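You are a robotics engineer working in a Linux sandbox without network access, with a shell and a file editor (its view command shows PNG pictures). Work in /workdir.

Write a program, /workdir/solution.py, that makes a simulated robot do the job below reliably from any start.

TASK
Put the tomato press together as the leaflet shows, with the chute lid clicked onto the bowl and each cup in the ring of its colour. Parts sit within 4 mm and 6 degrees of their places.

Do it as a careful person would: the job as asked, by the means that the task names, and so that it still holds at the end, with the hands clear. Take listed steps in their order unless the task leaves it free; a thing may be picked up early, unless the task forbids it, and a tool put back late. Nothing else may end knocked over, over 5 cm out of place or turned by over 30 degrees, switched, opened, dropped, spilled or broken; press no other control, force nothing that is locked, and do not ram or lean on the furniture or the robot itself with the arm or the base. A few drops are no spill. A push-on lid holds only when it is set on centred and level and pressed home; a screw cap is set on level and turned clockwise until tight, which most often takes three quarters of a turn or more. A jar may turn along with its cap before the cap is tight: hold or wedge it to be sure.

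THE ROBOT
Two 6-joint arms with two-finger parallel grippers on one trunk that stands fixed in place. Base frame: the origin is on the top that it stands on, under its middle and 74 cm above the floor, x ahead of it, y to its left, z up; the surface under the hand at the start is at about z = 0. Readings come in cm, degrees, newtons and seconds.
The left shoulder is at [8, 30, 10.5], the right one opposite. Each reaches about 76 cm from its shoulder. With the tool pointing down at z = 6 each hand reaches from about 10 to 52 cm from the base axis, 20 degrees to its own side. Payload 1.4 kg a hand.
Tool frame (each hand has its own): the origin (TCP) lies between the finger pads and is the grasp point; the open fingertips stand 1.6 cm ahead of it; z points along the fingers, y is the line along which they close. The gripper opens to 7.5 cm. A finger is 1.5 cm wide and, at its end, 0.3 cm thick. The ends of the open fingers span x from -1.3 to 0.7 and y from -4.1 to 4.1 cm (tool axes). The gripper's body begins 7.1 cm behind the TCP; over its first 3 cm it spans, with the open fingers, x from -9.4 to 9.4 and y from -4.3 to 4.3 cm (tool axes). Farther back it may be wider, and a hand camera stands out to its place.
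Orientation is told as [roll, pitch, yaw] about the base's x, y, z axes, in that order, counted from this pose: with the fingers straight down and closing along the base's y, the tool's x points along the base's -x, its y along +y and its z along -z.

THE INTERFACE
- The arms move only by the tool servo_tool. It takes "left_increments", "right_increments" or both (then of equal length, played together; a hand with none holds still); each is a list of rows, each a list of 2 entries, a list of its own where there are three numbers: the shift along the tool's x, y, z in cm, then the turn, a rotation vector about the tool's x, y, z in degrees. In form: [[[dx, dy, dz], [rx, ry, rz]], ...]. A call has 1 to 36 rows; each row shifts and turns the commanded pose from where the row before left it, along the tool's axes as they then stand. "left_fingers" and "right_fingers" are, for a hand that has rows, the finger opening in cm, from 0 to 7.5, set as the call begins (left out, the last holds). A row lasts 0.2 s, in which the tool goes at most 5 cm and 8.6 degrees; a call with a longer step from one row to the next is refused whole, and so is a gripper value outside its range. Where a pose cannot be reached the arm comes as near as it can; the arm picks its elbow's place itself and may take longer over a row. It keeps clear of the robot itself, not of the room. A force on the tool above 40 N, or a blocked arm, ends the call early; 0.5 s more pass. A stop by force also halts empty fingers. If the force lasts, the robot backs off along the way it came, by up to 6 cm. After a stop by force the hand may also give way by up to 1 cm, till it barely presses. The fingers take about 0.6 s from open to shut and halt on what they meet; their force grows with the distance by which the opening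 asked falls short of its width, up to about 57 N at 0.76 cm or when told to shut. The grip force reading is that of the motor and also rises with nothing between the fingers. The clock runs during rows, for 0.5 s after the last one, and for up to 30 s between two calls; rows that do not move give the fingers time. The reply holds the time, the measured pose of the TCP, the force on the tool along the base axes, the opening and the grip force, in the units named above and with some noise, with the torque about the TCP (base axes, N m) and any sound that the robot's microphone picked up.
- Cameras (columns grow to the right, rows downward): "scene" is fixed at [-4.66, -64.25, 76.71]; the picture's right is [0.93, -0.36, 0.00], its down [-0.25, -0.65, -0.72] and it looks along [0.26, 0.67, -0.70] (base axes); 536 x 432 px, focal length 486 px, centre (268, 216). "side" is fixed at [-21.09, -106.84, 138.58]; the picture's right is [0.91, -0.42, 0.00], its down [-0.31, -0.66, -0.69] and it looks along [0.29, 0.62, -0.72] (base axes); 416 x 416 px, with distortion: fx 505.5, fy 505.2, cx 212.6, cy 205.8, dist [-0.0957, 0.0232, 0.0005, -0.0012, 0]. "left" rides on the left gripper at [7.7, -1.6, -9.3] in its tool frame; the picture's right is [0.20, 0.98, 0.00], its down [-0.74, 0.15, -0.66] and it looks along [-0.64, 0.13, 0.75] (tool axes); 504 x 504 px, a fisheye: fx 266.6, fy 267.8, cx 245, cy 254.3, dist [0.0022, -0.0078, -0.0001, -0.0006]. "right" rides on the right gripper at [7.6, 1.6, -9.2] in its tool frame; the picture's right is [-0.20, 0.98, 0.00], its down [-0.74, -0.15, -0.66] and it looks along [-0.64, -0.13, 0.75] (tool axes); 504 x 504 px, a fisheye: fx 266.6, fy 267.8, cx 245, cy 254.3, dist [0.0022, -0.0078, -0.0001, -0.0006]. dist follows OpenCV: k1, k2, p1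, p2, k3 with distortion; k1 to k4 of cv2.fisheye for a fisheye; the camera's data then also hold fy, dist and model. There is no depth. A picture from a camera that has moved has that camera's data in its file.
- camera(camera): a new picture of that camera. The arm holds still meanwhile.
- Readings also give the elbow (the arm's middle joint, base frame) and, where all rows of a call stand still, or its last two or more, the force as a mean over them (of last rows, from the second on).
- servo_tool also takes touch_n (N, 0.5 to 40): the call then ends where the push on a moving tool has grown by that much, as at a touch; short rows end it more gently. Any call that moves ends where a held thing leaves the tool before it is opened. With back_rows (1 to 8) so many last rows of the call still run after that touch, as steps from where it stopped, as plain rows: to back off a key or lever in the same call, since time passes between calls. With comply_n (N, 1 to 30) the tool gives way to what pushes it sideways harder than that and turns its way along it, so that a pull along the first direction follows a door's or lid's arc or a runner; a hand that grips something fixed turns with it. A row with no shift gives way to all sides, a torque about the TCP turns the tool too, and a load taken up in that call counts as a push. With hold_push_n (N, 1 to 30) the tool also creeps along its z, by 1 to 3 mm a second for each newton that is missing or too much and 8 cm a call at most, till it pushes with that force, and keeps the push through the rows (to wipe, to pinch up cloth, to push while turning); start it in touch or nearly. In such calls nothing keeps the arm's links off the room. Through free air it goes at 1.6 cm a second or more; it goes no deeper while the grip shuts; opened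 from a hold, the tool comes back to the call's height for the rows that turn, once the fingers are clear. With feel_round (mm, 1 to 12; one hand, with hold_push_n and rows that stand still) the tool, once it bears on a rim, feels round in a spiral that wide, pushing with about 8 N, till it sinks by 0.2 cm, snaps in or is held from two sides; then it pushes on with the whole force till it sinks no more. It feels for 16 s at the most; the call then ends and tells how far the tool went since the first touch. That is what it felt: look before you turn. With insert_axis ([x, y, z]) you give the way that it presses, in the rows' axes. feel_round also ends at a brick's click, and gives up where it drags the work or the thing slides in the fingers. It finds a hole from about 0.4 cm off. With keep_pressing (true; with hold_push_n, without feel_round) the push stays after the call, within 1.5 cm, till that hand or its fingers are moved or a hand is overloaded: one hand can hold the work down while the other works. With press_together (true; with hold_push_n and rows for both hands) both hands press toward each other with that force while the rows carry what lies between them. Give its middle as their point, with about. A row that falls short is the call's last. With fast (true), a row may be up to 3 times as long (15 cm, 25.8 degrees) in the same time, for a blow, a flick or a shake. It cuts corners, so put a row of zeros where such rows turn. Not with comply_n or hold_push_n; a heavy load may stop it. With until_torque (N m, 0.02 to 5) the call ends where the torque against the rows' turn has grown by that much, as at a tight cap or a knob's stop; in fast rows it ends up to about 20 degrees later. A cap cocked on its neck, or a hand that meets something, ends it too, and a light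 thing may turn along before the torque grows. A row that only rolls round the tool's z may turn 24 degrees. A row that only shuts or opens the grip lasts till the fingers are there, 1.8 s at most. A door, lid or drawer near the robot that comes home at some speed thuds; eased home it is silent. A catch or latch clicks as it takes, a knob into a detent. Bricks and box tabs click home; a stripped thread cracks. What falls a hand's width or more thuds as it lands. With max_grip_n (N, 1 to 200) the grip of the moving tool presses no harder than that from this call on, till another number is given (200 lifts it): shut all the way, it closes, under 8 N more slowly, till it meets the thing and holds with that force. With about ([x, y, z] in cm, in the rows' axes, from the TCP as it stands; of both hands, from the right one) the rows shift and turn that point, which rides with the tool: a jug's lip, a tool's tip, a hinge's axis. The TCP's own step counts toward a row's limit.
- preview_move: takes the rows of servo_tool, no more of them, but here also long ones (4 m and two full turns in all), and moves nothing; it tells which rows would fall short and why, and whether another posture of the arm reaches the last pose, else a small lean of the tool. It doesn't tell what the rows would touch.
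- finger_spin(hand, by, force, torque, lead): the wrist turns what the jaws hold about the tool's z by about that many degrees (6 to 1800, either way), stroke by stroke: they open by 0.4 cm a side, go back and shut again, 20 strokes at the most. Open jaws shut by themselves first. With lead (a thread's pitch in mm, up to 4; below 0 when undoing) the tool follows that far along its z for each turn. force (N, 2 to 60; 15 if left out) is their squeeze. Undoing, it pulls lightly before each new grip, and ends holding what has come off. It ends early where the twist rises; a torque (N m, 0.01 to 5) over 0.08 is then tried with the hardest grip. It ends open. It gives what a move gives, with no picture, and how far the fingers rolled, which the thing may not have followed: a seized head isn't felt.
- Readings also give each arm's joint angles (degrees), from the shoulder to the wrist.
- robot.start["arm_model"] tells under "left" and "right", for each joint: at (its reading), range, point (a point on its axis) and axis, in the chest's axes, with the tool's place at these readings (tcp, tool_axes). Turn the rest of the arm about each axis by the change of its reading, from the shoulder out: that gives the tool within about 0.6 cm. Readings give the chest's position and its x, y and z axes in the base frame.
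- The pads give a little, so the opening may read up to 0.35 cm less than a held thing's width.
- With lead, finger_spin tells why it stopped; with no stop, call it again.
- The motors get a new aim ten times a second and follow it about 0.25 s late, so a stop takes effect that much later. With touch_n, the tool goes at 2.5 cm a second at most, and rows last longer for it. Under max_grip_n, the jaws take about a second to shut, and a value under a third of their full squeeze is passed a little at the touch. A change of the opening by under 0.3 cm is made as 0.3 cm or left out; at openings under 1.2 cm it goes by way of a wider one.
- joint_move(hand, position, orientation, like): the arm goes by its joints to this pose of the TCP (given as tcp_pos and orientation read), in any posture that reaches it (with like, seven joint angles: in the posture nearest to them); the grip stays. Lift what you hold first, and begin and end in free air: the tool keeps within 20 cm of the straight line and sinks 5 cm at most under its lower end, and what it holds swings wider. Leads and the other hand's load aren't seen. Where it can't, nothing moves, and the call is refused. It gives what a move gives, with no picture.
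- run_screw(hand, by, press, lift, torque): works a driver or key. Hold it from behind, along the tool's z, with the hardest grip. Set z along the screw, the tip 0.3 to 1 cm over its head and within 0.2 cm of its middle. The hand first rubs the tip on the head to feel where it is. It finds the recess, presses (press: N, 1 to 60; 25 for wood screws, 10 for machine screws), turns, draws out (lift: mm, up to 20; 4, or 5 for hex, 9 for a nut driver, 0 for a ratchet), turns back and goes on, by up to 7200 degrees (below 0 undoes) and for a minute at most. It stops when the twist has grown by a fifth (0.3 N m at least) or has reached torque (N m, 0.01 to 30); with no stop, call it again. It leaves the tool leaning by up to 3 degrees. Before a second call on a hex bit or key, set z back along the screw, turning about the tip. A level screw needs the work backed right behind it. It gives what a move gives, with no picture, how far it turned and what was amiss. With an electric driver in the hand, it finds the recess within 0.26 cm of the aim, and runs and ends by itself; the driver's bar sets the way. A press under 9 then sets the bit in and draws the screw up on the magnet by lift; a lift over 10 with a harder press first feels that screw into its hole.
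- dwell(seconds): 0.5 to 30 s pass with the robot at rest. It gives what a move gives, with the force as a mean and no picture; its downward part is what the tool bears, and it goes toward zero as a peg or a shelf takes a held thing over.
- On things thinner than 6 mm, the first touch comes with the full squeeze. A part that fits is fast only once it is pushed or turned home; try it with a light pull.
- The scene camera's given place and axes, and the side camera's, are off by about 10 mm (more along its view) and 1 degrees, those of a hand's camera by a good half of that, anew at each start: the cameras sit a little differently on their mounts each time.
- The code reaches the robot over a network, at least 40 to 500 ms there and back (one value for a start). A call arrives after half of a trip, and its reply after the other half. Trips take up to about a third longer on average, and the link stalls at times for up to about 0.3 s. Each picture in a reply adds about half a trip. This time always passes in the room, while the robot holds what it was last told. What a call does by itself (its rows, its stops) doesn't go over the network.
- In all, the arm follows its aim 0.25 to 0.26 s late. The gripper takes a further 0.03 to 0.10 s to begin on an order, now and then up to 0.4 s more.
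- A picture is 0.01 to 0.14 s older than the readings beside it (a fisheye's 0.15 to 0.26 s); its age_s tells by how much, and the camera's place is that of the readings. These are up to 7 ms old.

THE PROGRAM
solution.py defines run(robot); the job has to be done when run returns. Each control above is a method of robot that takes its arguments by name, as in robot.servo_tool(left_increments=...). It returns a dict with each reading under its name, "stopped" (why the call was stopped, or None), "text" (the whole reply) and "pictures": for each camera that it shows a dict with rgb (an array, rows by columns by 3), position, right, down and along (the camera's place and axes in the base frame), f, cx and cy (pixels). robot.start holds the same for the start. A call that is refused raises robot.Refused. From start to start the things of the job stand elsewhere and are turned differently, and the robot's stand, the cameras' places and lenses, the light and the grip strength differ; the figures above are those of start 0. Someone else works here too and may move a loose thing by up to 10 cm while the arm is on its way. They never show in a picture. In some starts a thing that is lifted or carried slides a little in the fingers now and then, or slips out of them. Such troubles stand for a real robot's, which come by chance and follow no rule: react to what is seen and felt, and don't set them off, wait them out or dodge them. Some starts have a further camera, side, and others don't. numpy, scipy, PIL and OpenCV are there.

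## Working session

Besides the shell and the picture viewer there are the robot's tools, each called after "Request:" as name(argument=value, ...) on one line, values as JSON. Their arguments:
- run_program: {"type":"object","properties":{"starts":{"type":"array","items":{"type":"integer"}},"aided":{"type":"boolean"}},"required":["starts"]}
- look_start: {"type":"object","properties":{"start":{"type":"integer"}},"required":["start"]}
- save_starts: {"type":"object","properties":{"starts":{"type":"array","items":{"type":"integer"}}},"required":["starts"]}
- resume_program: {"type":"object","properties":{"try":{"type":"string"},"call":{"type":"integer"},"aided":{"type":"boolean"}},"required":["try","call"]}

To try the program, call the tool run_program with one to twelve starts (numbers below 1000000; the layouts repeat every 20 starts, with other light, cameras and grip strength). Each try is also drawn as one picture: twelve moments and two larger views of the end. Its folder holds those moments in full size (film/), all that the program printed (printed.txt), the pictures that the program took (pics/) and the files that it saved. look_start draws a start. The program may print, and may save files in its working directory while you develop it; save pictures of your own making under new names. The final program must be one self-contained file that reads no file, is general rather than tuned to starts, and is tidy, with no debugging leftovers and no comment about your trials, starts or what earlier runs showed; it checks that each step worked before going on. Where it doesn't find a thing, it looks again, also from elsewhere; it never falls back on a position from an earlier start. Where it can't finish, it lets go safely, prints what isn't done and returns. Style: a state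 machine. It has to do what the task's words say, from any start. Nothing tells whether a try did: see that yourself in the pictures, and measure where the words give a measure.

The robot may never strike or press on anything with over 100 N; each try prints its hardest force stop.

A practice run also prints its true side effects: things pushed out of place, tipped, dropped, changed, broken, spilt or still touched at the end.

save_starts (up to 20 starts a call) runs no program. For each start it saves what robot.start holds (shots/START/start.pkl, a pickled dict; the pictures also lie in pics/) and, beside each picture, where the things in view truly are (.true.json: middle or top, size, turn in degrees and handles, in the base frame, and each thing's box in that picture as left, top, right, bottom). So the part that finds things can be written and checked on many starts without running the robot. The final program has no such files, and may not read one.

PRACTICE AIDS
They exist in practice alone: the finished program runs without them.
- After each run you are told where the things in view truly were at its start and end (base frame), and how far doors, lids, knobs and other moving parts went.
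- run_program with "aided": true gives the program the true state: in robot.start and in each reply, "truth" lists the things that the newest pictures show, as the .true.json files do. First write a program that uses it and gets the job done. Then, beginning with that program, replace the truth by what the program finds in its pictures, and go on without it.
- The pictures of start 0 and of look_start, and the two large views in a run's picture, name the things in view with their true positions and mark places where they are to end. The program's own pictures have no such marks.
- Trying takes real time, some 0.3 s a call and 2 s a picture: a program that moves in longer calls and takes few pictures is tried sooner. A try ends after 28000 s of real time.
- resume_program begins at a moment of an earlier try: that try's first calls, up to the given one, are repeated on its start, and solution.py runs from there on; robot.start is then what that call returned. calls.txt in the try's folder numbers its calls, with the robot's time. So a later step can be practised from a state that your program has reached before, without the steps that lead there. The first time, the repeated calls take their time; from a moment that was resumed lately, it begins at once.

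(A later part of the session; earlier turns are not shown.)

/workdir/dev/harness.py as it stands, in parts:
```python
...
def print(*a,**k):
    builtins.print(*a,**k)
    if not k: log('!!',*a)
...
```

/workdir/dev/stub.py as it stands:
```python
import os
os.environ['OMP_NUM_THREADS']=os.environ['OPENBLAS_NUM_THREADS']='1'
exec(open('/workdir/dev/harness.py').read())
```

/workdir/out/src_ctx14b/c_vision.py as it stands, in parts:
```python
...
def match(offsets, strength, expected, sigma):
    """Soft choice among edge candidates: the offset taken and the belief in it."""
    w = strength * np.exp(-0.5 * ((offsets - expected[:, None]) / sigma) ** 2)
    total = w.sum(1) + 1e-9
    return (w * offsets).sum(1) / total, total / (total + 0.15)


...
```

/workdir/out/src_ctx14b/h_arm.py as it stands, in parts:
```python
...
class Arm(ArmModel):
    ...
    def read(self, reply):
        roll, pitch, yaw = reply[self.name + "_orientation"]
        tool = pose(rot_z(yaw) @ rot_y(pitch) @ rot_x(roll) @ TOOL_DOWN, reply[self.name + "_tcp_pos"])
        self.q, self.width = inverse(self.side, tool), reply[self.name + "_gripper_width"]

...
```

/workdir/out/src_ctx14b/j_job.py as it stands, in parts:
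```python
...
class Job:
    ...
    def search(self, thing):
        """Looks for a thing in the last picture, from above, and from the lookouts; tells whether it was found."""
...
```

View /workdir/runs/054_start180/film.png

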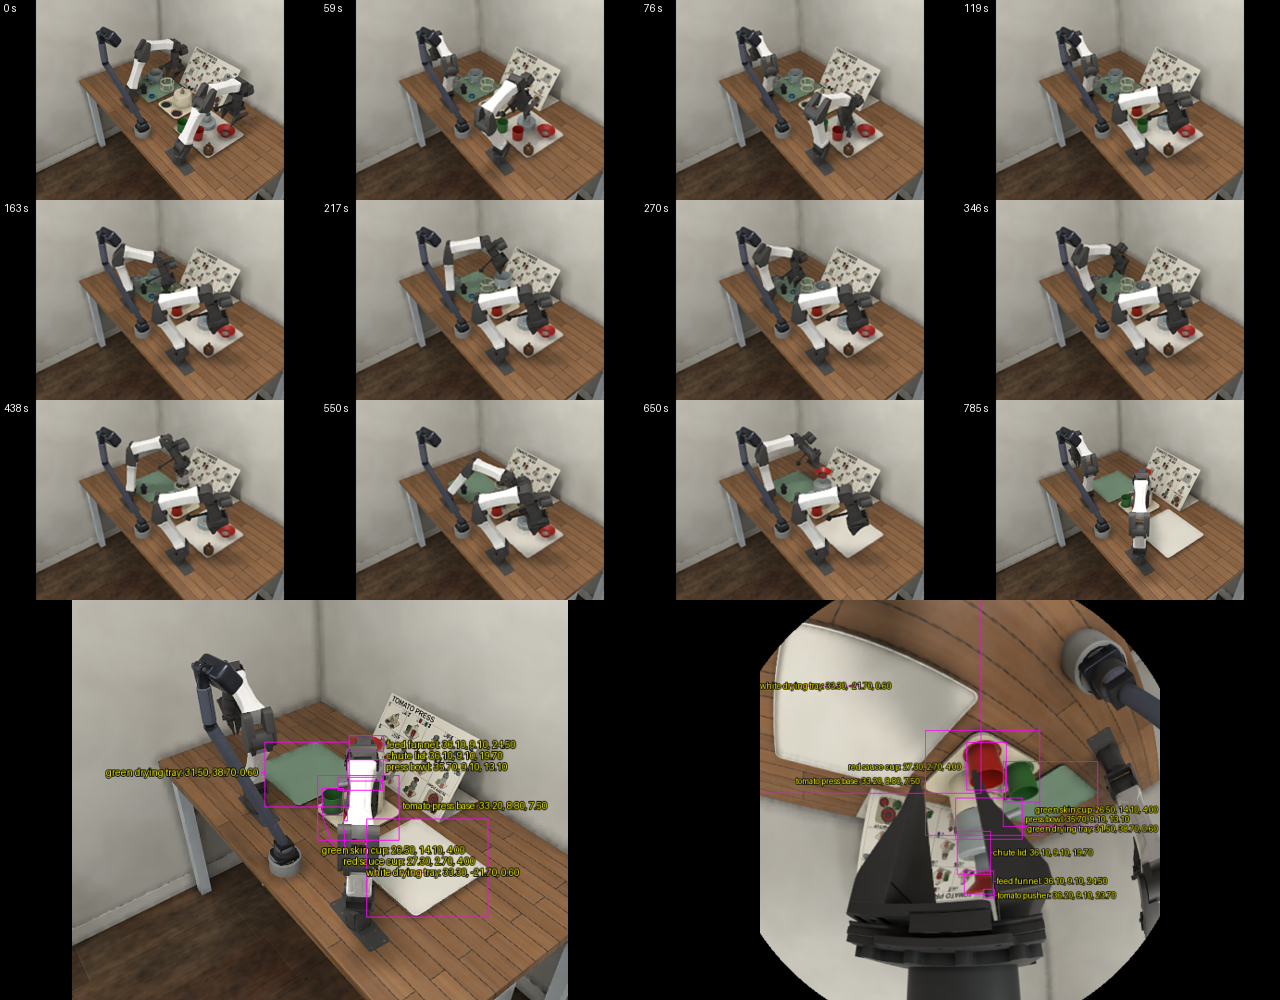

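```bash
cd /workdir; cat > dev/t62.py <<'E'
import glob,os,sys,cv2,numpy as np
rows=[]
for run in sys.argv[1:]:
    fs=[f for f in sorted(glob.glob(f'/workdir/runs/{run}/pics/*.png')) if not os.path.basename(f).startswith('000')]
    n={'054_start180':7,'054_start182':7,'054_start183':7}[run]
    sel=fs[-n-8:-n-4]
    print(run,[os.path.basename(f) for f in sel])
    rows.append(np.hstack([cv2.resize(cv2.imread(f),(420,420)) for f in sel]))
cv2.imwrite('/workdir/out/a.png',np.vstack(rows))
E
python dev/t62.py 054_start180 054_start182 054_start183
```

```text
054_start180 ['240_left.png', '248_left.png', '250_left.png', '252_left.png']
054_start182 ['237_right.png', '245_right.png', '248_right.png', '250_right.png']
054_start183 ['255_left.png', '272_left.png', '274_left.png', '276_left.png']
```

View /workdir/out/a.png

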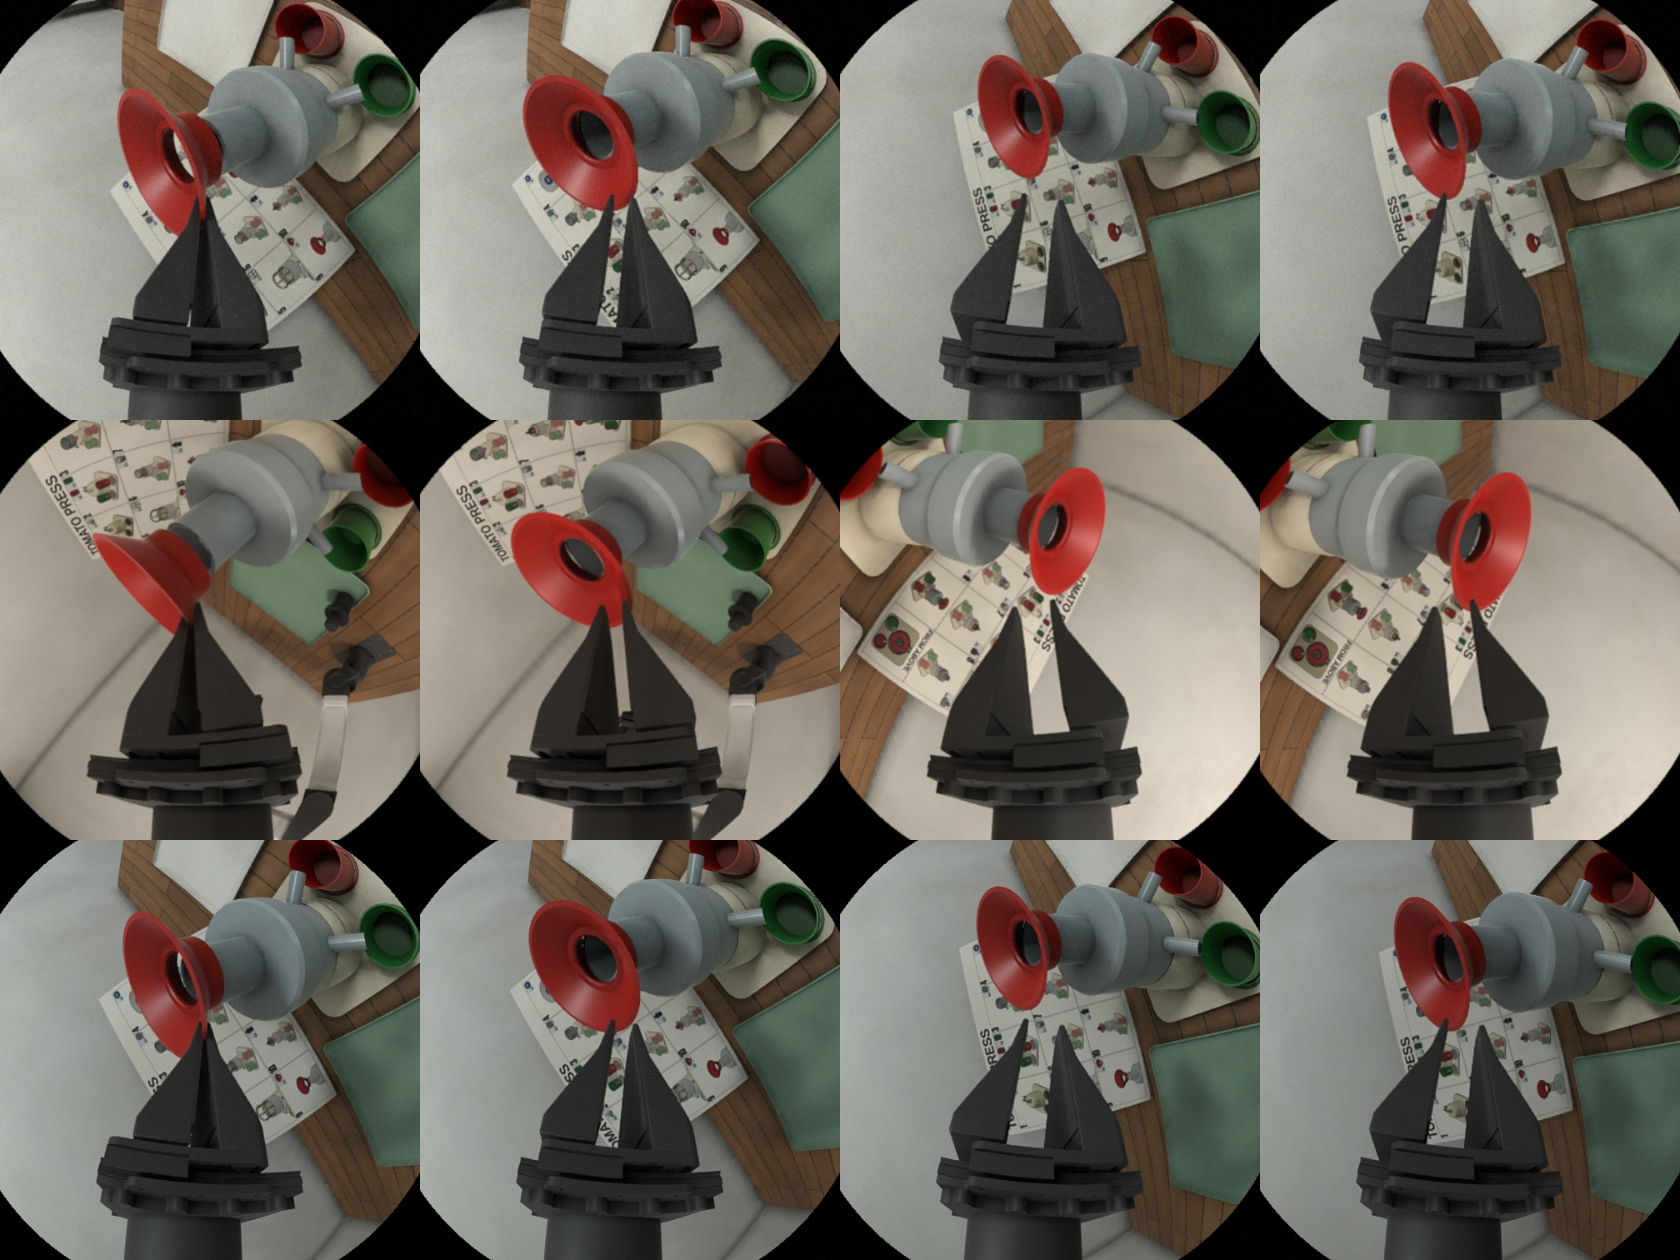

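```bash
cd /workdir; grep -l "funnel: it doesn't sit" runs/*/printed.txt; cat > dev/t63.py <<'E'
import glob,re
for f in sorted(glob.glob('/workdir/runs/0[4-5]*/log.txt')):
    L=open(f).read().split('\n'); drop=None; before=None; low=[]
    for i,l in enumerate(L):
        m=re.search(r'plan (\w+) tilt (\d+) drop ([\d.]+)',l)
        if m: drop=m.groups()
        if re.match(r'lower #\d+ funnel \d',l): low=[]
        if re.match(r'feel #\d+ funnel \d',l): low.append('FEEL')
        m=re.search(r'move#\d+ \w n\d+ err (\S+ \S+ \S+).*push (\S+)',l)
        if m and m.group(2) in('0','3'): low.append(m.group(1).split()[2]+'/'+m.group(2))
        if re.match(r'check #\d+ funnel \d',l):
            for k in range(1,4):
                m=re.search(r'off seat (.*) tilt (\S+) yaw (\S+)',L[i+k])
                if m: print(f.split('/')[3],drop,m.group(1),'tilt',m.group(2),low); break
E
python dev/t63.py
```

```text
runs/023_start8/printed.txt
runs/050_start122/printed.txt
runs/054_start180/printed.txt
runs/054_start182/printed.txt
runs/054_start183/printed.txt
042_start70 ('right', '51', '0.0') -0.12 0.08 0.03 tilt 0.4 ['0.04/0', '0.09/0']
042_start71 ('left', '51', '0.0') -0.13 0.02 -0.00 tilt 0.9 ['0.21/0', '0.10/0']
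042_start72 ('right', '51', '0.0') 0.13 -0.22 -0.05 tilt 0.3 ['0.19/0', '-0.02/0']
042_start73 ('left', '51', '0.0') -0.06 -0.06 -0.01 tilt 0.7 ['0.05/0', '0.10/0']
042_start74 ('right', '51', '0.0') -0.12 -0.05 0.07 tilt 0.5 ['0.03/0', '0.00/0']
042_start75 ('left', '51', '0.0') -0.05 -0.04 -0.02 tilt 0.5 ['0.02/0', '0.09/0']
042_start76 ('right', '51', '0.0') -0.10 -0.10 0.05 tilt 0.4 ['0.27/0', '-0.13/3']
042_start77 ('left', '51', '0.0') -0.14 -0.07 -0.02 tilt 0.7 ['0.07/0', '0.07/0']
042_start78 ('left', '51', '0.0') -0.09 -0.05 -0.01 tilt 0.3 ['0.20/0', '0.13/0']
042_start80 ('left', '51', '0.0') 0.00 -0.07 0.01 tilt 0.4 ['0.13/0', '0.07/0']
042_start89 ('left', '51', '0.0') -0.07 -0.08 0.00 tilt 0.8 ['-0.05/0']
044_start81 ('right', '51', '0.0') 0.08 0.02 0.08 tilt 0.4 ['0.32/0', '-0.10/3']
044_start82 ('right', '51', '0.0') -0.04 -0.10 0.06 tilt 0.5 ['0.11/0', '-0.00/0']
044_start83 ('left', '51', '0.0') -0.06 -0.03 0.03 tilt 0.6 ['0.08/0', '0.17/0']
044_start84 ('right', '51', '0.0') 0.11 -0.09 -0.00 tilt 0.3 ['0.85/0', '-0.28/3']
044_start85 ('right', '51', '0.0') -0.01 -0.06 0.04 tilt 0.3 ['0.10/0', '0.16/0']
044_start86 ('left', '51', '0.0') -0.13 -0.02 0.04 tilt 0.4 ['0.12/0', '0.11/0']
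044_start87 ('left', '51', '0.0') 0.02 -0.00 0.04 tilt 0.4 ['0.20/0', '0.03/0']
044_start88 ('left', '51', '0.0') -0.13 0.02 0.00 tilt 0.3 ['0.03/0', '0.10/0']
044_start90 ('right', '51', '0.0') -0.13 -0.06 0.02 tilt 0.5 ['0.07/0', '0.08/0']
044_start91 ('left', '51', '0.0') -0.03 0.03 0.01 tilt 0.7 ['0.12/0', '0.12/0']
044_start92 ('right', '51', '0.0') 0.00 -0.18 -0.04 tilt 0.3 ['0.25/0', '-0.35/3']
044_start93 ('left', '51', '0.0') -0.10 -0.06 -0.00 tilt 0.8 ['0.06/0', '0.12/0']
046_start119 ('left', '51', '0.0') -0.07 -0.06 -0.01 tilt 0.6 ['0.26/0', '-0.07/3']
047_start120 ('left', '51', '0.0') -0.08 -0.06 -0.00 tilt 0.6 ['0.17/0', '0.12/0']
047_start121 ('right', '51', '0.0') 0.01 -0.12 0.02 tilt 0.4 ['-0.02/0']
047_start123 ('left', '51', '0.0') -0.09 0.01 0.02 tilt 0.4 ['0.02/0', '0.07/0']
047_start125 ('left', '51', '0.0') -0.18 0.06 0.03 tilt 0.9 ['0.06/0', '0.07/0']
047_start139 ('left', '51', '0.0') -0.05 0.00 0.02 tilt 0.5 ['0.13/0', '0.15/0']
047_start159 ('left', '51', '0.0') -0.03 -0.04 0.02 tilt 0.5 ['0.05/0', '0.07/0']
047_start94 ('right', '51', '0.0') -0.08 -0.09 0.09 tilt 0.5 ['0.11/0', '0.00/0']
047_start95 ('left', '51', '0.0') -0.07 0.02 0.06 tilt 0.4 ['0.11/0', '0.17/0']
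047_start96 ('right', '51', '0.0') -0.12 -0.07 0.03 tilt 0.3 ['0.06/0', '-0.00/0']
047_start98 ('left', '51', '0.0') -0.06 0.02 -0.01 tilt 0.6 ['0.11/0', '0.12/0']
047_start99 ('left', '51', '0.0') -0.03 -0.03 0.01 tilt 0.4 ['0.12/0', '0.02/0']
050_start122 ('right', '51', '0.0') 0.11 0.02 0.70 tilt 16.6 ['0.99/0', '-0.13/3']
050_start122 ('right', '51', '0.0') -0.04 -0.12 -0.03 tilt 0.6 ['0.06/0', '0.17/0']
050_start124 ('right', '51', '0.0') 0.13 -0.05 0.03 tilt 0.4 ['0.34/0', '-0.26/3']
050_start126 ('left', '51', '0.0') -0.06 -0.04 -0.00 tilt 0.5 ['0.29/0', '0.01/3']
050_start127 ('left', '51', '0.0') -0.01 0.00 0.01 tilt 0.8 ['-0.06/0']
050_start128 ('left', '51', '0.0') -0.05 -0.07 0.01 tilt 0.4 ['0.00/0']
050_start129 ('left', '51', '0.0') -0.13 0.03 0.03 tilt 0.8 ['0.15/0', '0.19/0']
050_start130 ('right', '51', '0.0') -0.12 -0.10 -0.01 tilt 0.6 ['0.26/0', '-0.15/3']
050_start131 ('right', '51', '0.0') 0.09 -0.14 -0.04 tilt 0.3 ['0.12/0', '0.12/0']
050_start132 ('right', '51', '0.0') 0.10 -0.08 -0.02 tilt 0.3 ['0.03/0', '0.05/0']
050_start133 ('left', '51', '0.0') -0.10 0.01 -0.00 tilt 1.1 ['0.16/0', '0.16/0']
050_start134 ('right', '51', '0.0') -0.07 0.03 0.09 tilt 0.5 ['0.00/0', '0.07/0']
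050_start140 ('left', '51', '0.0') -0.08 -0.04 0.01 tilt 0.5 ['0.15/0', '0.11/0']
053_start141 ('right', '51', '0.0') 0.13 -0.09 0.04 tilt 0.4 ['-0.01/0']
053_start142 ('right', '51', '0.0') 0.00 -0.11 -0.00 tilt 0.5 ['0.03/0', '0.02/0']
053_start143 ('left', '51', '0.0') -0.18 -0.04 -0.02 tilt 0.7 ['0.02/0', '0.07/0']
053_start144 ('right', '51', '0.0') 0.08 -0.13 -0.01 tilt 0.2 ['0.16/0', '0.21/0']
053_start145 ('right', '51', '0.0') 0.07 -0.00 0.00 tilt 0.2 []
053_start146 ('left', '51', '0.0') -0.12 0.00 0.06 tilt 0.2 ['0.03/0', '0.11/0']
053_start147 ('left', '51', '0.0') -0.07 -0.05 -0.03 tilt 0.7 ['0.20/0', '-0.01/0']
053_start148 ('left', '51', '0.0') -0.12 -0.02 0.01 tilt 0.3 ['-0.01/0', '0.03/0']
053_start149 ('left', '51', '0.0') -0.04 -0.04 0.02 tilt 0.8 ['0.26/0', '-0.04/3']
053_start150 ('right', '51', '0.0') -0.09 -0.07 0.02 tilt 0.4 ['0.23/0', '-0.17/3']
053_start151 ('left', '51', '0.0') -0.09 -0.08 -0.02 tilt 0.7 ['0.27/0', '-0.15/3']
053_start152 ('right', '51', '0.0') 0.15 -0.06 0.00 tilt 0.2 ['0.02/0', '-0.01/0']
```

```bash
cd /workdir; cmp solution.py out/cand14.py && echo same; echo '{}' > dev/cfg.json; cp dev/stub.py solution.py
```

```text
same
```

Request:
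run_program(starts=[185,186,187,188,189,190,191,192,193,194,195,196])

```text
start 185: the program ran to its end; ended at 641 s after 260 calls; force stops 0; side effects: none; picture: runs/055_start185/film.png
truly, at the start (base frame, cm): tomato press base middle [32.3, 14.0, 7.5], turned -86.0 degrees; green skin cup middle [24.0, -11.4, 3.9], turned 67.0 degrees; red sauce cup middle [31.8, -29.9, 3.9], turned -170.0 degrees; press bowl middle [37.6, 50.9, 3.5], turned -86.0 degrees; shaft seal middle [22.1, 34.8, 1.0], turned -175.0 degrees; wiper cage middle [39.4, 35.4, 3.6], turned -86.0 degrees; sieve basket middle [22.6, 51.5, 4.2], turned -86.0 degrees; press auger middle [16.4, -24.1, 3.7], turned 120.0 degrees; feed funnel middle [47.4, -27.6, 2.2], turned -85.0 degrees; tomato pusher middle [23.2, 41.2, 4.4], turned -86.0 degrees; chute lid middle [41.4, -9.6, 4.7], turned -84.0 degrees; white drying tray middle [35.3, -17.6, 0.6], turned -84.0 degrees; green drying tray middle [31.9, 43.3, 0.6], turned -86.0 degrees; press leaflet middle [60.5, 16.1, 13.3], turned -91.0 degrees
truly, at the end (base frame, cm): tomato press base middle [32.3, 14.0, 7.5], turned -86.0 degrees; green skin cup middle [25.6, 19.2, 4.0], turned 82.0 degrees; red sauce cup middle [26.3, 7.9, 4.0], turned -147.0 degrees; press bowl middle [35.0, 14.1, 13.1], turned -87.0 degrees; shaft seal middle [35.3, 14.1, 11.1], turned 151.0 degrees; wiper cage middle [35.5, 14.1, 13.7], turned -147.0 degrees; sieve basket middle [35.1, 14.2, 14.3], turned 144.0 degrees; press auger middle [35.3, 14.2, 15.6], turned -84.0 degrees; feed funnel middle [35.3, 14.2, 24.5], turned 6.0 degrees; tomato pusher middle [35.4, 14.1, 23.7], turned 128.0 degrees; chute lid middle [35.4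, 14.2, 19.7], turned -70.0 degrees; green drying tray middle [31.9, 43.3, 0.6], turned -86.0 degrees; white drying tray middle [35.3, -17.6, 0.6], turned -84.0 degrees; press leaflet middle [60.5, 16.1, 13.3], turned -91.0 degrees
seal: no grip takes it from where it is to its seat
The press is put together.

start 186: the program ran to its end; ended at 586 s after 240 calls; force stops 0; side effects: none; picture: runs/055_start186/film.png
truly, at the start (base frame, cm): tomato press base middle [32.5, 18.6, 7.5], turned -88.0 degrees; green skin cup middle [26.5, -1.2, 3.9], turned -86.0 degrees; red sauce cup middle [27.7, -19.9, 3.9], turned -116.0 degrees; press bowl middle [37.6, 55.9, 3.5], turned -86.0 degrees; shaft seal middle [29.8, 43.4, 1.0], turned -175.0 degrees; wiper cage middle [39.4, 40.4, 3.6], turned -86.0 degrees; sieve basket middle [22.6, 56.5, 4.2], turned -86.0 degrees; press auger middle [6.9, -10.8, 3.7], turned 139.0 degrees; feed funnel middle [41.9, -22.4, 2.2], turned -157.0 degrees; tomato pusher middle [23.2, 46.2, 4.4], turned -86.0 degrees; chute lid middle [41.9, -2.8, 4.7], turned -86.0 degrees; green drying tray middle [31.9, 48.3, 0.6], turned -86.0 degrees; white drying tray middle [35.6, -10.6, 0.6], turned -86.0 degrees
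truly, at the end (base frame, cm): tomato press base middle [32.5, 18.6, 7.5], turned -88.0 degrees; green skin cup middle [25.9, 24.1, 4.0], turned -80.0 degrees; red sauce cup middle [26.4, 12.5, 4.0], turned -127.0 degrees; press bowl middle [35.0, 18.8, 13.1], turned -88.0 degrees; shaft seal middle [35.4, 18.8, 11.1], turned 177.0 degrees; wiper cage middle [35.5, 18.9, 13.7], turned -146.0 degrees; sieve basket middle [35.5, 19.0, 14.3], turned -166.0 degrees; press auger middle [35.5, 18.7, 15.6], turned -147.0 degrees; feed funnel middle [35.4, 18.9, 24.5], turned -135.0 degrees; tomato pusher middle [35.5, 18.9, 23.7], turned 138.0 degrees; chute lid middle [35.5, 18.8, 19.7], turned -59.0 degrees; green drying tray middle [31.9, 48.3, 0.6], turned -86.0 degrees; white drying tray middle [35.6, -10.6, 0.6], turned -86.0 degrees; press leaflet middle [60.4, 20.5, 13.3], turned -86.0 degrees
The press is put together.

start 187: the program ran to its end; ended at 588 s after 229 calls; force stops 0; side effects: none; picture: runs/055_start187/film.png
truly, at the start (base frame, cm): tomato press base middle [33.2, 8.8, 7.5], turned -86.0 degrees; green skin cup middle [25.9, -10.5, 3.9], turned 139.0 degrees; red sauce cup middle [25.7, -22.3, 3.9], turned -85.0 degrees; press bowl middle [37.6, 45.9, 3.5], turned -86.0 degrees; shaft seal middle [29.7, 34.4, 1.0], turned -93.0 degrees; wiper cage middle [39.4, 30.4, 3.6], turned -86.0 degrees; sieve basket middle [20.3, 49.3, 4.2], turned -2.0 degrees; press auger middle [23.3, -31.8, 4.1], turned -171.0 degrees; feed funnel middle [41.7, -28.7, 2.2], turned -85.0 degrees; tomato pusher middle [21.9, 37.6, 4.4], turned -37.0 degrees; chute lid middle [40.4, -13.6, 4.7], turned -85.0 degrees; white drying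 tray middle [34.2, -21.6, 0.6], turned -85.0 degrees; green drying tray middle [31.9, 38.3, 0.6], turned -86.0 degrees; press leaflet middle [60.4, 10.5, 13.3], turned -86.0 degrees
truly, at the end (base frame, cm): tomato press base middle [33.2, 8.8, 7.5], turned -86.0 degrees; green skin cup middle [26.4, 14.2, 4.0], turned 158.0 degrees; red sauce cup middle [27.2, 2.8, 4.0], turned -107.0 degrees; press bowl middle [35.8, 9.0, 13.1], turned -87.0 degrees; shaft seal middle [36.1, 9.0, 11.1], turned -144.0 degrees; wiper cage middle [36.2, 9.1, 13.7], turned -87.0 degrees; sieve basket middle [36.0, 8.9, 14.3], turned -144.0 degrees; press auger middle [36.2, 9.0, 15.6], turned -86.0 degrees; feed funnel middle [36.2, 9.1, 24.5], turned -80.0 degrees; tomato pusher middle [36.1, 9.0, 23.7], turned -38.0 degrees; chute lid middle [36.2, 9.1, 19.7], turned -79.0 degrees; green drying tray middle [31.9, 38.3, 0.6], turned -86.0 degrees; white drying tray middle [34.2, -21.6, 0.6], turned -85.0 degrees; press leaflet middle [60.4, 10.5, 13.3], turned -86.0 degrees
The press is put together.

start 188: the program ran to its end; ended at 690 s after 270 calls; force stops 0; side effects: none; picture: runs/055_start188/film.png
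truly, at the start (base frame, cm): tomato press base middle [33.2, 18.8, 7.5], turned -86.0 degrees; green skin cup middle [25.9, -7.4, 3.9], turned 85.0 degrees; red sauce cup middle [30.6, -19.0, 3.9], turned 130.0 degrees; press bowl middle [35.8, 56.2, 3.5], turned -92.0 degrees; shaft seal middle [19.0, 40.7, 1.0], turned -38.0 degrees; wiper cage middle [36.2, 40.6, 3.6], turned -92.0 degrees; sieve basket middle [19.4, 60.5, 4.2], turned -51.0 degrees; press auger middle [10.6, -11.3, 3.7], turned -142.0 degrees; feed funnel middle [46.0, -21.7, 2.2], turned 152.0 degrees; tomato pusher middle [20.6, 47.8, 4.4], turned -92.0 degrees; chute lid middle [39.2, -4.6, 4.7], turned 149.0 degrees; press leaflet middle [59.8, 26.9, 13.3], turned -87.0 degrees; white drying tray middle [35.6, -10.6, 0.6], turned -86.0 degrees; green drying tray middle [29.4, 49.2, 0.6], turned -92.0 degrees
truly, at the end (base frame, cm): tomato press base middle [33.2, 18.8, 7.5], turned -86.0 degrees; green skin cup middle [26.5, 24.2, 4.0], turned 94.0 degrees; red sauce cup middle [27.1, 12.8, 4.0], turned 142.0 degrees; press bowl middle [35.7, 19.1, 13.1], turned -87.0 degrees; shaft seal middle [36.2, 19.1, 11.1], turned -37.0 degrees; wiper cage middle [36.0, 19.1, 13.7], turned -149.0 degrees; sieve basket middle [36.2, 19.0, 14.3], turned -121.0 degrees; press auger middle [36.2, 19.1, 15.6], turned -86.0 degrees; feed funnel middle [36.1, 19.1, 24.5], turned 158.0 degrees; tomato pusher middle [36.2, 19.1, 23.7], turned 123.0 degrees; chute lid middle [36.2, 19.1, 19.7], turned 173.0 degrees; green drying tray middle [29.4, 49.2, 0.6], turned -92.0 degrees; press leaflet middle [59.8, 26.9, 13.3], turned -87.0 degrees; white drying tray middle [35.6, -10.6, 0.6], turned -86.0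 degrees
auger: the arm was stopped: stopped in row 9 (left hand): the held thing left the tool; the commanded pose is now the measured one
auger: it isn't in the fingers
auger: the arm was stopped: stopped in row 6 (left hand): the held thing left the tool; the commanded pose is now the measured one
auger: it isn't in the fingers
The press is put together.

start 189: the program ran to its end; ended at 564 s after 226 calls; force stops 0; side effects: none; picture: runs/055_start189/film.png
truly, at the start (base frame, cm): tomato press base middle [33.2, 8.8, 7.5], turned -86.0 degrees; green skin cup middle [27.5, -10.7, 3.9], turned 22.0 degrees; red sauce cup middle [25.9, -20.6, 3.9], turned -90.0 degrees; press bowl middle [36.2, 46.1, 3.5], turned -85.0 degrees; shaft seal middle [25.7, 27.3, 1.0], turned 31.0 degrees; wiper cage middle [38.4, 30.6, 3.6], turned -85.0 degrees; sieve basket middle [20.9, 48.5, 4.2], turned -16.0 degrees; press auger middle [23.4, -31.9, 4.1], turned -58.0 degrees; feed funnel middle [36.2, -30.3, 2.2], turned 87.0 degrees; tomato pusher middle [22.0, 36.0, 4.4], turned -85.0 degrees; chute lid middle [41.2, -13.2, 4.7], turned -90.0 degrees; white drying tray middle [34.4, -20.6, 0.6], turned -90.0 degrees; green drying tray middle [30.7, 38.4, 0.6], turned -85.0 degrees; press leaflet middle [60.4, 10.5, 13.3], turned -86.0 degrees
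truly, at the end (base frame, cm): tomato press base middle [33.2, 8.8, 7.5], turned -86.0 degrees; green skin cup middle [26.6, 14.2, 4.0], turned 41.0 degrees; red sauce cup middle [27.2, 2.7, 4.0], turned -105.0 degrees; press bowl middle [35.8, 8.9, 13.1], turned -85.0 degrees; shaft seal middle [36.2, 8.9, 11.1], turned 122.0 degrees; wiper cage middle [36.3, 8.9, 13.7], turned -85.0 degrees; sieve basket middle [36.3, 8.8, 14.3], turned -157.0 degrees; press auger middle [36.2, 9.0, 15.6], turned -25.0 degrees; feed funnel middle [36.3, 8.9, 24.5], turned 110.0 degrees; tomato pusher middle [36.3, 9.0, 23.7], turned -71.0 degrees; chute lid middle [36.3, 8.9, 19.7], turned -95.0 degrees; green drying tray middle [30.7, 38.4, 0.6], turned -85.0 degrees; white drying tray middle [34.4, -20.6, 0.6], turned -90.0 degrees; press leaflet middle [60.4, 10.5, 13.3], turned -86.0 degrees
The press is put together.

start 190: the program ran to its end; ended at 597 s after 231 calls; force stops 0; side effects: none; picture: runs/055_start190/film.png
truly, at the start (base frame, cm): tomato press base middle [38.2, -26.2, 7.5], turned -86.0 degrees; green skin cup middle [35.7, -43.9, 3.9], turned 93.0 degrees; red sauce cup middle [13.1, -59.6, 3.5], turned -35.0 degrees; press bowl middle [40.0, 11.8, 3.5], turned -84.0 degrees; shaft seal middle [30.2, -7.7, 1.0], turned 89.0 degrees; wiper cage middle [42.1, -5.1, 3.6], turned 30.0 degrees; sieve basket middle [25.0, 11.8, 4.2], turned -84.0 degrees; press auger middle [33.9, -59.1, 4.1], turned 136.0 degrees; feed funnel middle [52.3, -62.9, 2.2], turned 31.0 degrees; tomato pusher middle [23.7, -0.1, 4.4], turned -40.0 degrees; chute lid middle [46.9, -47.8, 4.7], turned -86.0 degrees; white drying tray middle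 [40.6, -55.6, 0.6], turned -86.0 degrees; green drying tray middle [34.6, 4.0, 0.6], turned -84.0 degrees
truly, at the end (base frame, cm): tomato press base middle [38.2, -26.2, 7.5], turned -86.0 degrees; green skin cup middle [31.5, -20.8, 4.0], turned 130.0 degrees; red sauce cup middle [32.2, -32.3, 4.0], turned 66.0 degrees; press bowl middle [40.7, -26.1, 13.1], turned -86.0 degrees; shaft seal middle [41.2, -26.0, 11.1], turned 46.0 degrees; wiper cage middle [41.0, -26.0, 13.7], turned 35.0 degrees; sieve basket middle [41.2, -26.2, 14.3], turned -136.0 degrees; press auger middle [41.2, -25.9, 15.6], turned -146.0 degrees; feed funnel middle [41.1, -26.0, 24.5], turned 58.0 degrees; tomato pusher middle [41.0, -26.0, 23.7], turned -129.0 degrees; chute lid middle [41.1, -26.0, 19.7], turned -62.0 degrees; white drying tray middle [40.6, -55.6, 0.6], turned -86.0 degrees; green drying tray middle [34.7, 4.0, 0.6], turned -84.0 degrees
The press is put together.

start 191: the program ran to its end; ended at 611 s after 233 calls; force stops 0; side effects: none; picture: runs/055_start191/film.png
truly, at the start (base frame, cm): tomato press base middle [31.8, 8.9, 7.5], turned -88.0 degrees; green skin cup middle [24.1, -12.7, 3.9], turned -88.0 degrees; red sauce cup middle [24.5, -22.7, 3.9], turned -88.0 degrees; press bowl middle [37.3, 46.1, 3.5], turned -88.0 degrees; shaft seal middle [27.8, 28.1, 1.0], turned -178.0 degrees; wiper cage middle [38.7, 30.5, 3.6], turned -88.0 degrees; sieve basket middle [22.3, 47.2, 4.2], turned -88.0 degrees; press auger middle [28.4, -34.7, 4.1], turned 31.0 degrees; feed funnel middle [43.5, -33.2, 2.2], turned -50.0 degrees; tomato pusher middle [20.3, 36.7, 4.4], turned 81.0 degrees; chute lid middle [39.5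, -14.7, 4.7], turned -88.0 degrees; white drying tray middle [33.0, -22.3, 0.6], turned -88.0 degrees; green drying tray middle [31.4, 38.7, 0.6], turned -88.0 degrees; press leaflet middle [60.6, 4.1, 13.3], turned -86.0 degrees
truly, at the end (base frame, cm): tomato press base middle [31.8, 8.9, 7.5], turned -88.0 degrees; green skin cup middle [25.2, 14.4, 4.0], turned -75.0 degrees; red sauce cup middle [25.6, 3.1, 4.0], turned -113.0 degrees; press bowl middle [34.4, 9.1, 13.1], turned -89.0 degrees; shaft seal middle [34.7, 9.1, 11.1], turned -108.0 degrees; wiper cage middle [34.9, 9.0, 13.7], turned -89.0 degrees; sieve basket middle [34.7, 9.1, 14.3], turned 140.0 degrees; press auger middle [34.8, 9.1, 15.6], turned 33.0 degrees; feed funnel middle [34.8, 9.1, 24.5], turned -57.0 degrees; tomato pusher middle [34.9, 9.1, 23.7], turned 79.0 degrees; chute lid middle [34.8, 9.1, 19.7], turned -68.0 degrees; green drying tray middle [31.4, 38.7, 0.6], turned -88.0 degrees; white drying tray middle [33.0, -22.3, 0.6], turned -88.0 degrees
The press is put together.

start 192: the program ran to its end; ended at 669 s after 242 calls; force stops 0; side effects: none; picture: runs/055_start192/film.png
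truly, at the start (base frame, cm): tomato press base middle [27.0, 18.9, 7.5], turned -87.0 degrees; green skin cup middle [29.2, -3.6, 3.9], turned -137.0 degrees; red sauce cup middle [31.8, -15.5, 3.9], turned -77.0 degrees; press bowl middle [37.6, 55.9, 3.5], turned -86.0 degrees; shaft seal middle [23.9, 40.0, 1.0], turned 170.0 degrees; wiper cage middle [35.4, 40.8, 3.6], turned -23.0 degrees; sieve basket middle [22.6, 56.5, 4.2], turned -86.0 degrees; press auger middle [29.5, -24.5, 4.1], turned -82.0 degrees; feed funnel middle [46.2, -23.6, 2.2], turned -5.0 degrees; tomato pusher middle [21.1, 47.5, 4.4], turned -78.0 degrees; chute lid middle [42.6, -7.3, 4.7], turned 5.0 degrees; white drying tray middle [36.6, -13.4, 0.6], turned -82.0 degrees; press leaflet middle [60.4, 20.6, 13.3], turned -86.0 degrees; green drying tray middle [31.9, 48.3, 0.6], turned -86.0 degrees
truly, at the end (base frame, cm): tomato press base middle [27.0, 18.9, 7.5], turned -87.0 degrees; green skin cup middle [20.4, 24.3, 4.0], turned -150.0 degrees; red sauce cup middle [20.9, 13.0, 4.0], turned -71.0 degrees; press bowl middle [29.6, 19.1, 13.1], turned -88.0 degrees; shaft seal middle [30.0, 19.1, 11.1], turned 50.0 degrees; wiper cage middle [30.1, 19.2, 13.7], turned -86.0 degrees; sieve basket middle [30.0, 19.0, 14.3], turned -179.0 degrees; press auger middle [30.0, 19.1, 15.6], turned -87.0 degrees; feed funnel middle [30.0, 19.1, 24.5], turned 108.0 degrees; tomato pusher middle [30.0, 19.2, 23.7], turned 136.0 degrees; chute lid middle [30.0, 19.2, 19.7], turned 5.0 degrees; green drying tray middle [31.9, 48.3, 0.6], turned -86.0 degrees; white drying tray middle [36.6, -13.4, 0.6], turned -82.0 degrees; press leaflet middle [60.4, 20.6, 13.3], turned -86.0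 degrees
The press is put together.

start 193: the program ran to its end; ended at 635 s after 233 calls; force stops 0; side effects: none; picture: runs/055_start193/film.png
truly, at the start (base frame, cm): tomato press base middle [32.0, 8.5, 7.5], turned -87.0 degrees; green skin cup middle [24.1, -13.2, 3.9], turned -81.0 degrees; red sauce cup middle [25.7, -23.1, 3.9], turned -81.0 degrees; press bowl middle [36.4, 48.3, 3.5], turned -87.0 degrees; shaft seal middle [22.4, 30.3, 1.0], turned -87.0 degrees; wiper cage middle [33.2, 30.8, 3.6], turned -123.0 degrees; sieve basket middle [21.0, 52.0, 4.2], turned -2.0 degrees; press auger middle [25.1, -35.5, 4.1], turned -171.0 degrees; feed funnel middle [38.6, -28.3, 2.2], turned -65.0 degrees; tomato pusher middle [20.3, 37.6, 4.4], turned 137.0 degrees; chute lid middle [39.7, -13.4, 4.7], turned -81.0 degrees; white drying tray middle [34.1, -21.8, 0.6], turned -81.0 degrees; green drying tray middle [30.7, 40.8, 0.6], turned -87.0 degrees; press leaflet middle [60.1, 15.8, 13.3], turned -90.0 degrees
truly, at the end (base frame, cm): tomato press base middle [32.0, 8.5, 7.5], turned -87.0 degrees; green skin cup middle [25.3, 13.9, 4.0], turned -69.0 degrees; red sauce cup middle [26.0, 2.5, 4.0], turned -101.0 degrees; press bowl middle [34.6, 8.7, 13.1], turned -87.0 degrees; shaft seal middle [35.0, 8.7, 11.1], turned -30.0 degrees; wiper cage middle [35.0, 8.7, 13.7], turned -88.0 degrees; sieve basket middle [34.9, 8.6, 14.3], turned -129.0 degrees; press auger middle [35.0, 8.6, 15.6], turned -27.0 degrees; feed funnel middle [35.0, 8.8, 24.5], turned -59.0 degrees; tomato pusher middle [35.1, 8.8, 23.7], turned 140.0 degrees; chute lid middle [35.0, 8.7, 19.7], turned -75.0 degrees; white drying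 tray middle [34.1, -21.8, 0.6], turned -81.0 degrees; green drying tray middle [30.7, 40.8, 0.6], turned -87.0 degrees; press leaflet middle [60.1, 15.8, 13.3], turned -90.0 degrees
The press is put together.

start 194: the program ran to its end; ended at 568 s after 227 calls; force stops 0; side effects: none; picture: runs/055_start194/film.png
truly, at the start (base frame, cm): tomato press base middle [33.9, -21.2, 7.5], turned -87.0 degrees; green skin cup middle [24.7, -45.6, 3.9], turned -76.0 degrees; red sauce cup middle [30.1, -64.8, 3.9], turned -64.0 degrees; press bowl middle [38.1, 16.4, 3.5], turned -89.0 degrees; shaft seal middle [28.6, 0.2, 1.0], turned 30.0 degrees; wiper cage middle [39.2, 0.8, 3.6], turned -89.0 degrees; sieve basket middle [23.1, 17.8, 4.2], turned -89.0 degrees; press auger middle [7.4, -59.5, 3.7], turned 38.0 degrees; feed funnel middle [41.9, -57.5, 2.2], turned -83.0 degrees; tomato pusher middle [19.8, 7.6, 4.4], turned 166.0 degrees; chute lid middle [40.1, -44.5, 4.7], turned -76.0 degrees; white drying tray middle [35.3, -53.3, 0.6], turned -76.0 degrees; green drying tray middle [32.1, 9.1, 0.6], turned -89.0 degrees
truly, at the end (base frame, cm): tomato press base middle [33.9, -21.2, 7.5], turned -87.0 degrees; green skin cup middle [27.3, -15.8, 4.0], turned -1.0 degrees; red sauce cup middle [27.9, -27.3, 4.0], turned 53.0 degrees; press bowl middle [36.6, -21.1, 13.1], turned -88.0 degrees; shaft seal middle [37.0, -21.1, 11.1], turned 31.0 degrees; wiper cage middle [37.1, -21.1, 13.7], turned -88.0 degrees; sieve basket middle [36.8, -21.0, 14.3], turned -156.0 degrees; press auger middle [36.9, -21.0, 15.6], turned 153.0 degrees; feed funnel middle [37.0, -21.1, 24.5], turned -24.0 degrees; tomato pusher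 middle [37.0, -21.1, 23.7], turned 110.0 degrees; chute lid middle [37.0, -21.1, 19.7], turned -31.0 degrees; white drying tray middle [35.3, -53.3, 0.6], turned -76.0 degrees; green drying tray middle [32.1, 9.1, 0.6], turned -89.0 degrees; press leaflet middle [59.4, -20.3, 13.3], turned -91.0 degrees
The press is put together.

start 195: the program ran to its end; ended at 752 s after 274 calls; force stops 0; side effects: none; picture: runs/055_start195/film.png
truly, at the start (base frame, cm): tomato press base middle [33.2, 18.8, 7.5], turned -86.0 degrees; green skin cup middle [25.7, -1.4, 3.9], turned -141.0 degrees; red sauce cup middle [17.9, -15.3, 3.5], turned 68.0 degrees; press bowl middle [37.2, 57.0, 3.5], turned -86.0 degrees; shaft seal middle [23.4, 36.0, 1.0], turned -50.0 degrees; wiper cage middle [41.2, 40.6, 3.6], turned 173.0 degrees; sieve basket middle [22.1, 57.6, 4.2], turned -86.0 degrees; press auger middle [28.7, -16.2, 4.1], turned 75.0 degrees; feed funnel middle [40.0, -21.2, 2.2], turned -92.0 degrees; tomato pusher middle [24.6, 46.7, 4.4], turned -84.0 degrees; chute lid middle [42.5, -3.4, 4.7], turned -82.0 degrees; white drying tray middle [36.8, -11.7, 0.6], turned -82.0 degrees; press leaflet middle [60.4, 20.5, 13.3], turned -86.0 degrees; green drying tray middle [31.5, 49.4, 0.6], turned -86.0 degrees
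truly, at the end (base frame, cm): tomato press base middle [33.2, 18.8, 7.5], turned -86.0 degrees; green skin cup middle [26.6, 24.2, 4.0], turned -137.0 degrees; red sauce cup middle [27.3, 12.6, 4.0], turned 145.0 degrees; press bowl middle [35.7, 19.1, 13.1], turned -87.0 degrees; shaft seal middle [36.2, 19.1, 11.1], turned -4.0 degrees; wiper cage middle [36.2, 19.0, 13.7], turned 153.0 degrees; sieve basket middle [36.1, 19.0, 14.3], turned -178.0 degrees; press auger middle [36.3, 19.0, 15.6], turned 155.0 degrees; feed funnel middle [36.1, 19.1, 24.5], turned -70.0 degrees; tomato pusher middle [36.1, 19.2, 23.7], turned 143.0 degrees; chute lid middle [36.1, 19.1, 19.7], turned -66.0 degrees; green drying tray middle [31.5, 49.4, 0.6], turned -86.0 degrees; press leaflet middle [60.4, 20.5, 13.3], turned -86.0 degrees; white drying tray middle [36.8, -11.7, 0.6], turned -82.0 degrees
seal: it doesn't go onto its seat
seal: it left the fingers over its seat
seal: it isn't plainly seen on its seat
seal: the arm was stopped: stopped in row 9 (left hand): the held thing left the tool; the commanded pose is now the measured one
The press is put together.

start 196: the program ran to its end; ended at 603 s after 233 calls; force stops 0; side effects: none; picture: runs/055_start196/film.png
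truly, at the start (base frame, cm): tomato press base middle [38.2, -26.2, 7.5], turned -86.0 degrees; green skin cup middle [35.3, -46.2, 3.9], turned 172.0 degrees; red sauce cup middle [12.5, -56.9, 3.5], turned 176.0 degrees; press bowl middle [43.1, 13.3, 3.6], turned -131.0 degrees; shaft seal middle [35.1, -8.8, 1.0], turned 90.0 degrees; wiper cage middle [44.4, -4.6, 3.6], turned -86.0 degrees; sieve basket middle [27.6, 11.5, 4.2], turned -86.0 degrees; press auger middle [33.2, -69.3, 4.1], turned -10.0 degrees; feed funnel middle [45.0, -66.0, 2.2], turned 86.0 degrees; tomato pusher middle [27.9, -8.7, 4.4], turned 48.0 degrees; chute lid middle [47.5, -48.7, 4.7], turned -85.0 degrees; green drying tray middle [36.9, 3.3, 0.6], turned -86.0 degrees; white drying tray middle [41.4, -56.7, 0.6], turned -85.0 degrees
truly, at the end (base frame, cm): tomato press base middle [38.2, -26.2, 7.5], turned -86.0 degrees; green skin cup middle [31.5, -20.9, 4.0], turned -157.0 degrees; red sauce cup middle [32.1, -32.3, 4.0], turned -89.0 degrees; press bowl middle [40.7, -26.1, 13.1], turned -85.0 degrees; shaft seal middle [41.2, -26.0, 11.1], turned 134.0 degrees; wiper cage middle [41.2, -26.1, 13.7], turned -85.0 degrees; sieve basket middle [41.2, -26.1, 14.3], turned -142.0 degrees; press auger middle [41.2, -25.9, 15.6], turned 34.0 degrees; feed funnel middle [41.0, -26.1, 24.5], turned 123.0 degrees; tomato pusher middle [41.1, -26.2, 23.7], turned 70.0 degrees; chute lid middle [41.1, -26.1, 19.7], turned -58.0 degrees; white drying tray middle [41.4, -56.7, 0.6], turned -85.0 degrees; green drying tray middle [36.9, 3.3, 0.6], turned -86.0 degrees; press leaflet middle [65.2, -25.9, 13.3], turned -90.0 degrees
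The press is put together.
```

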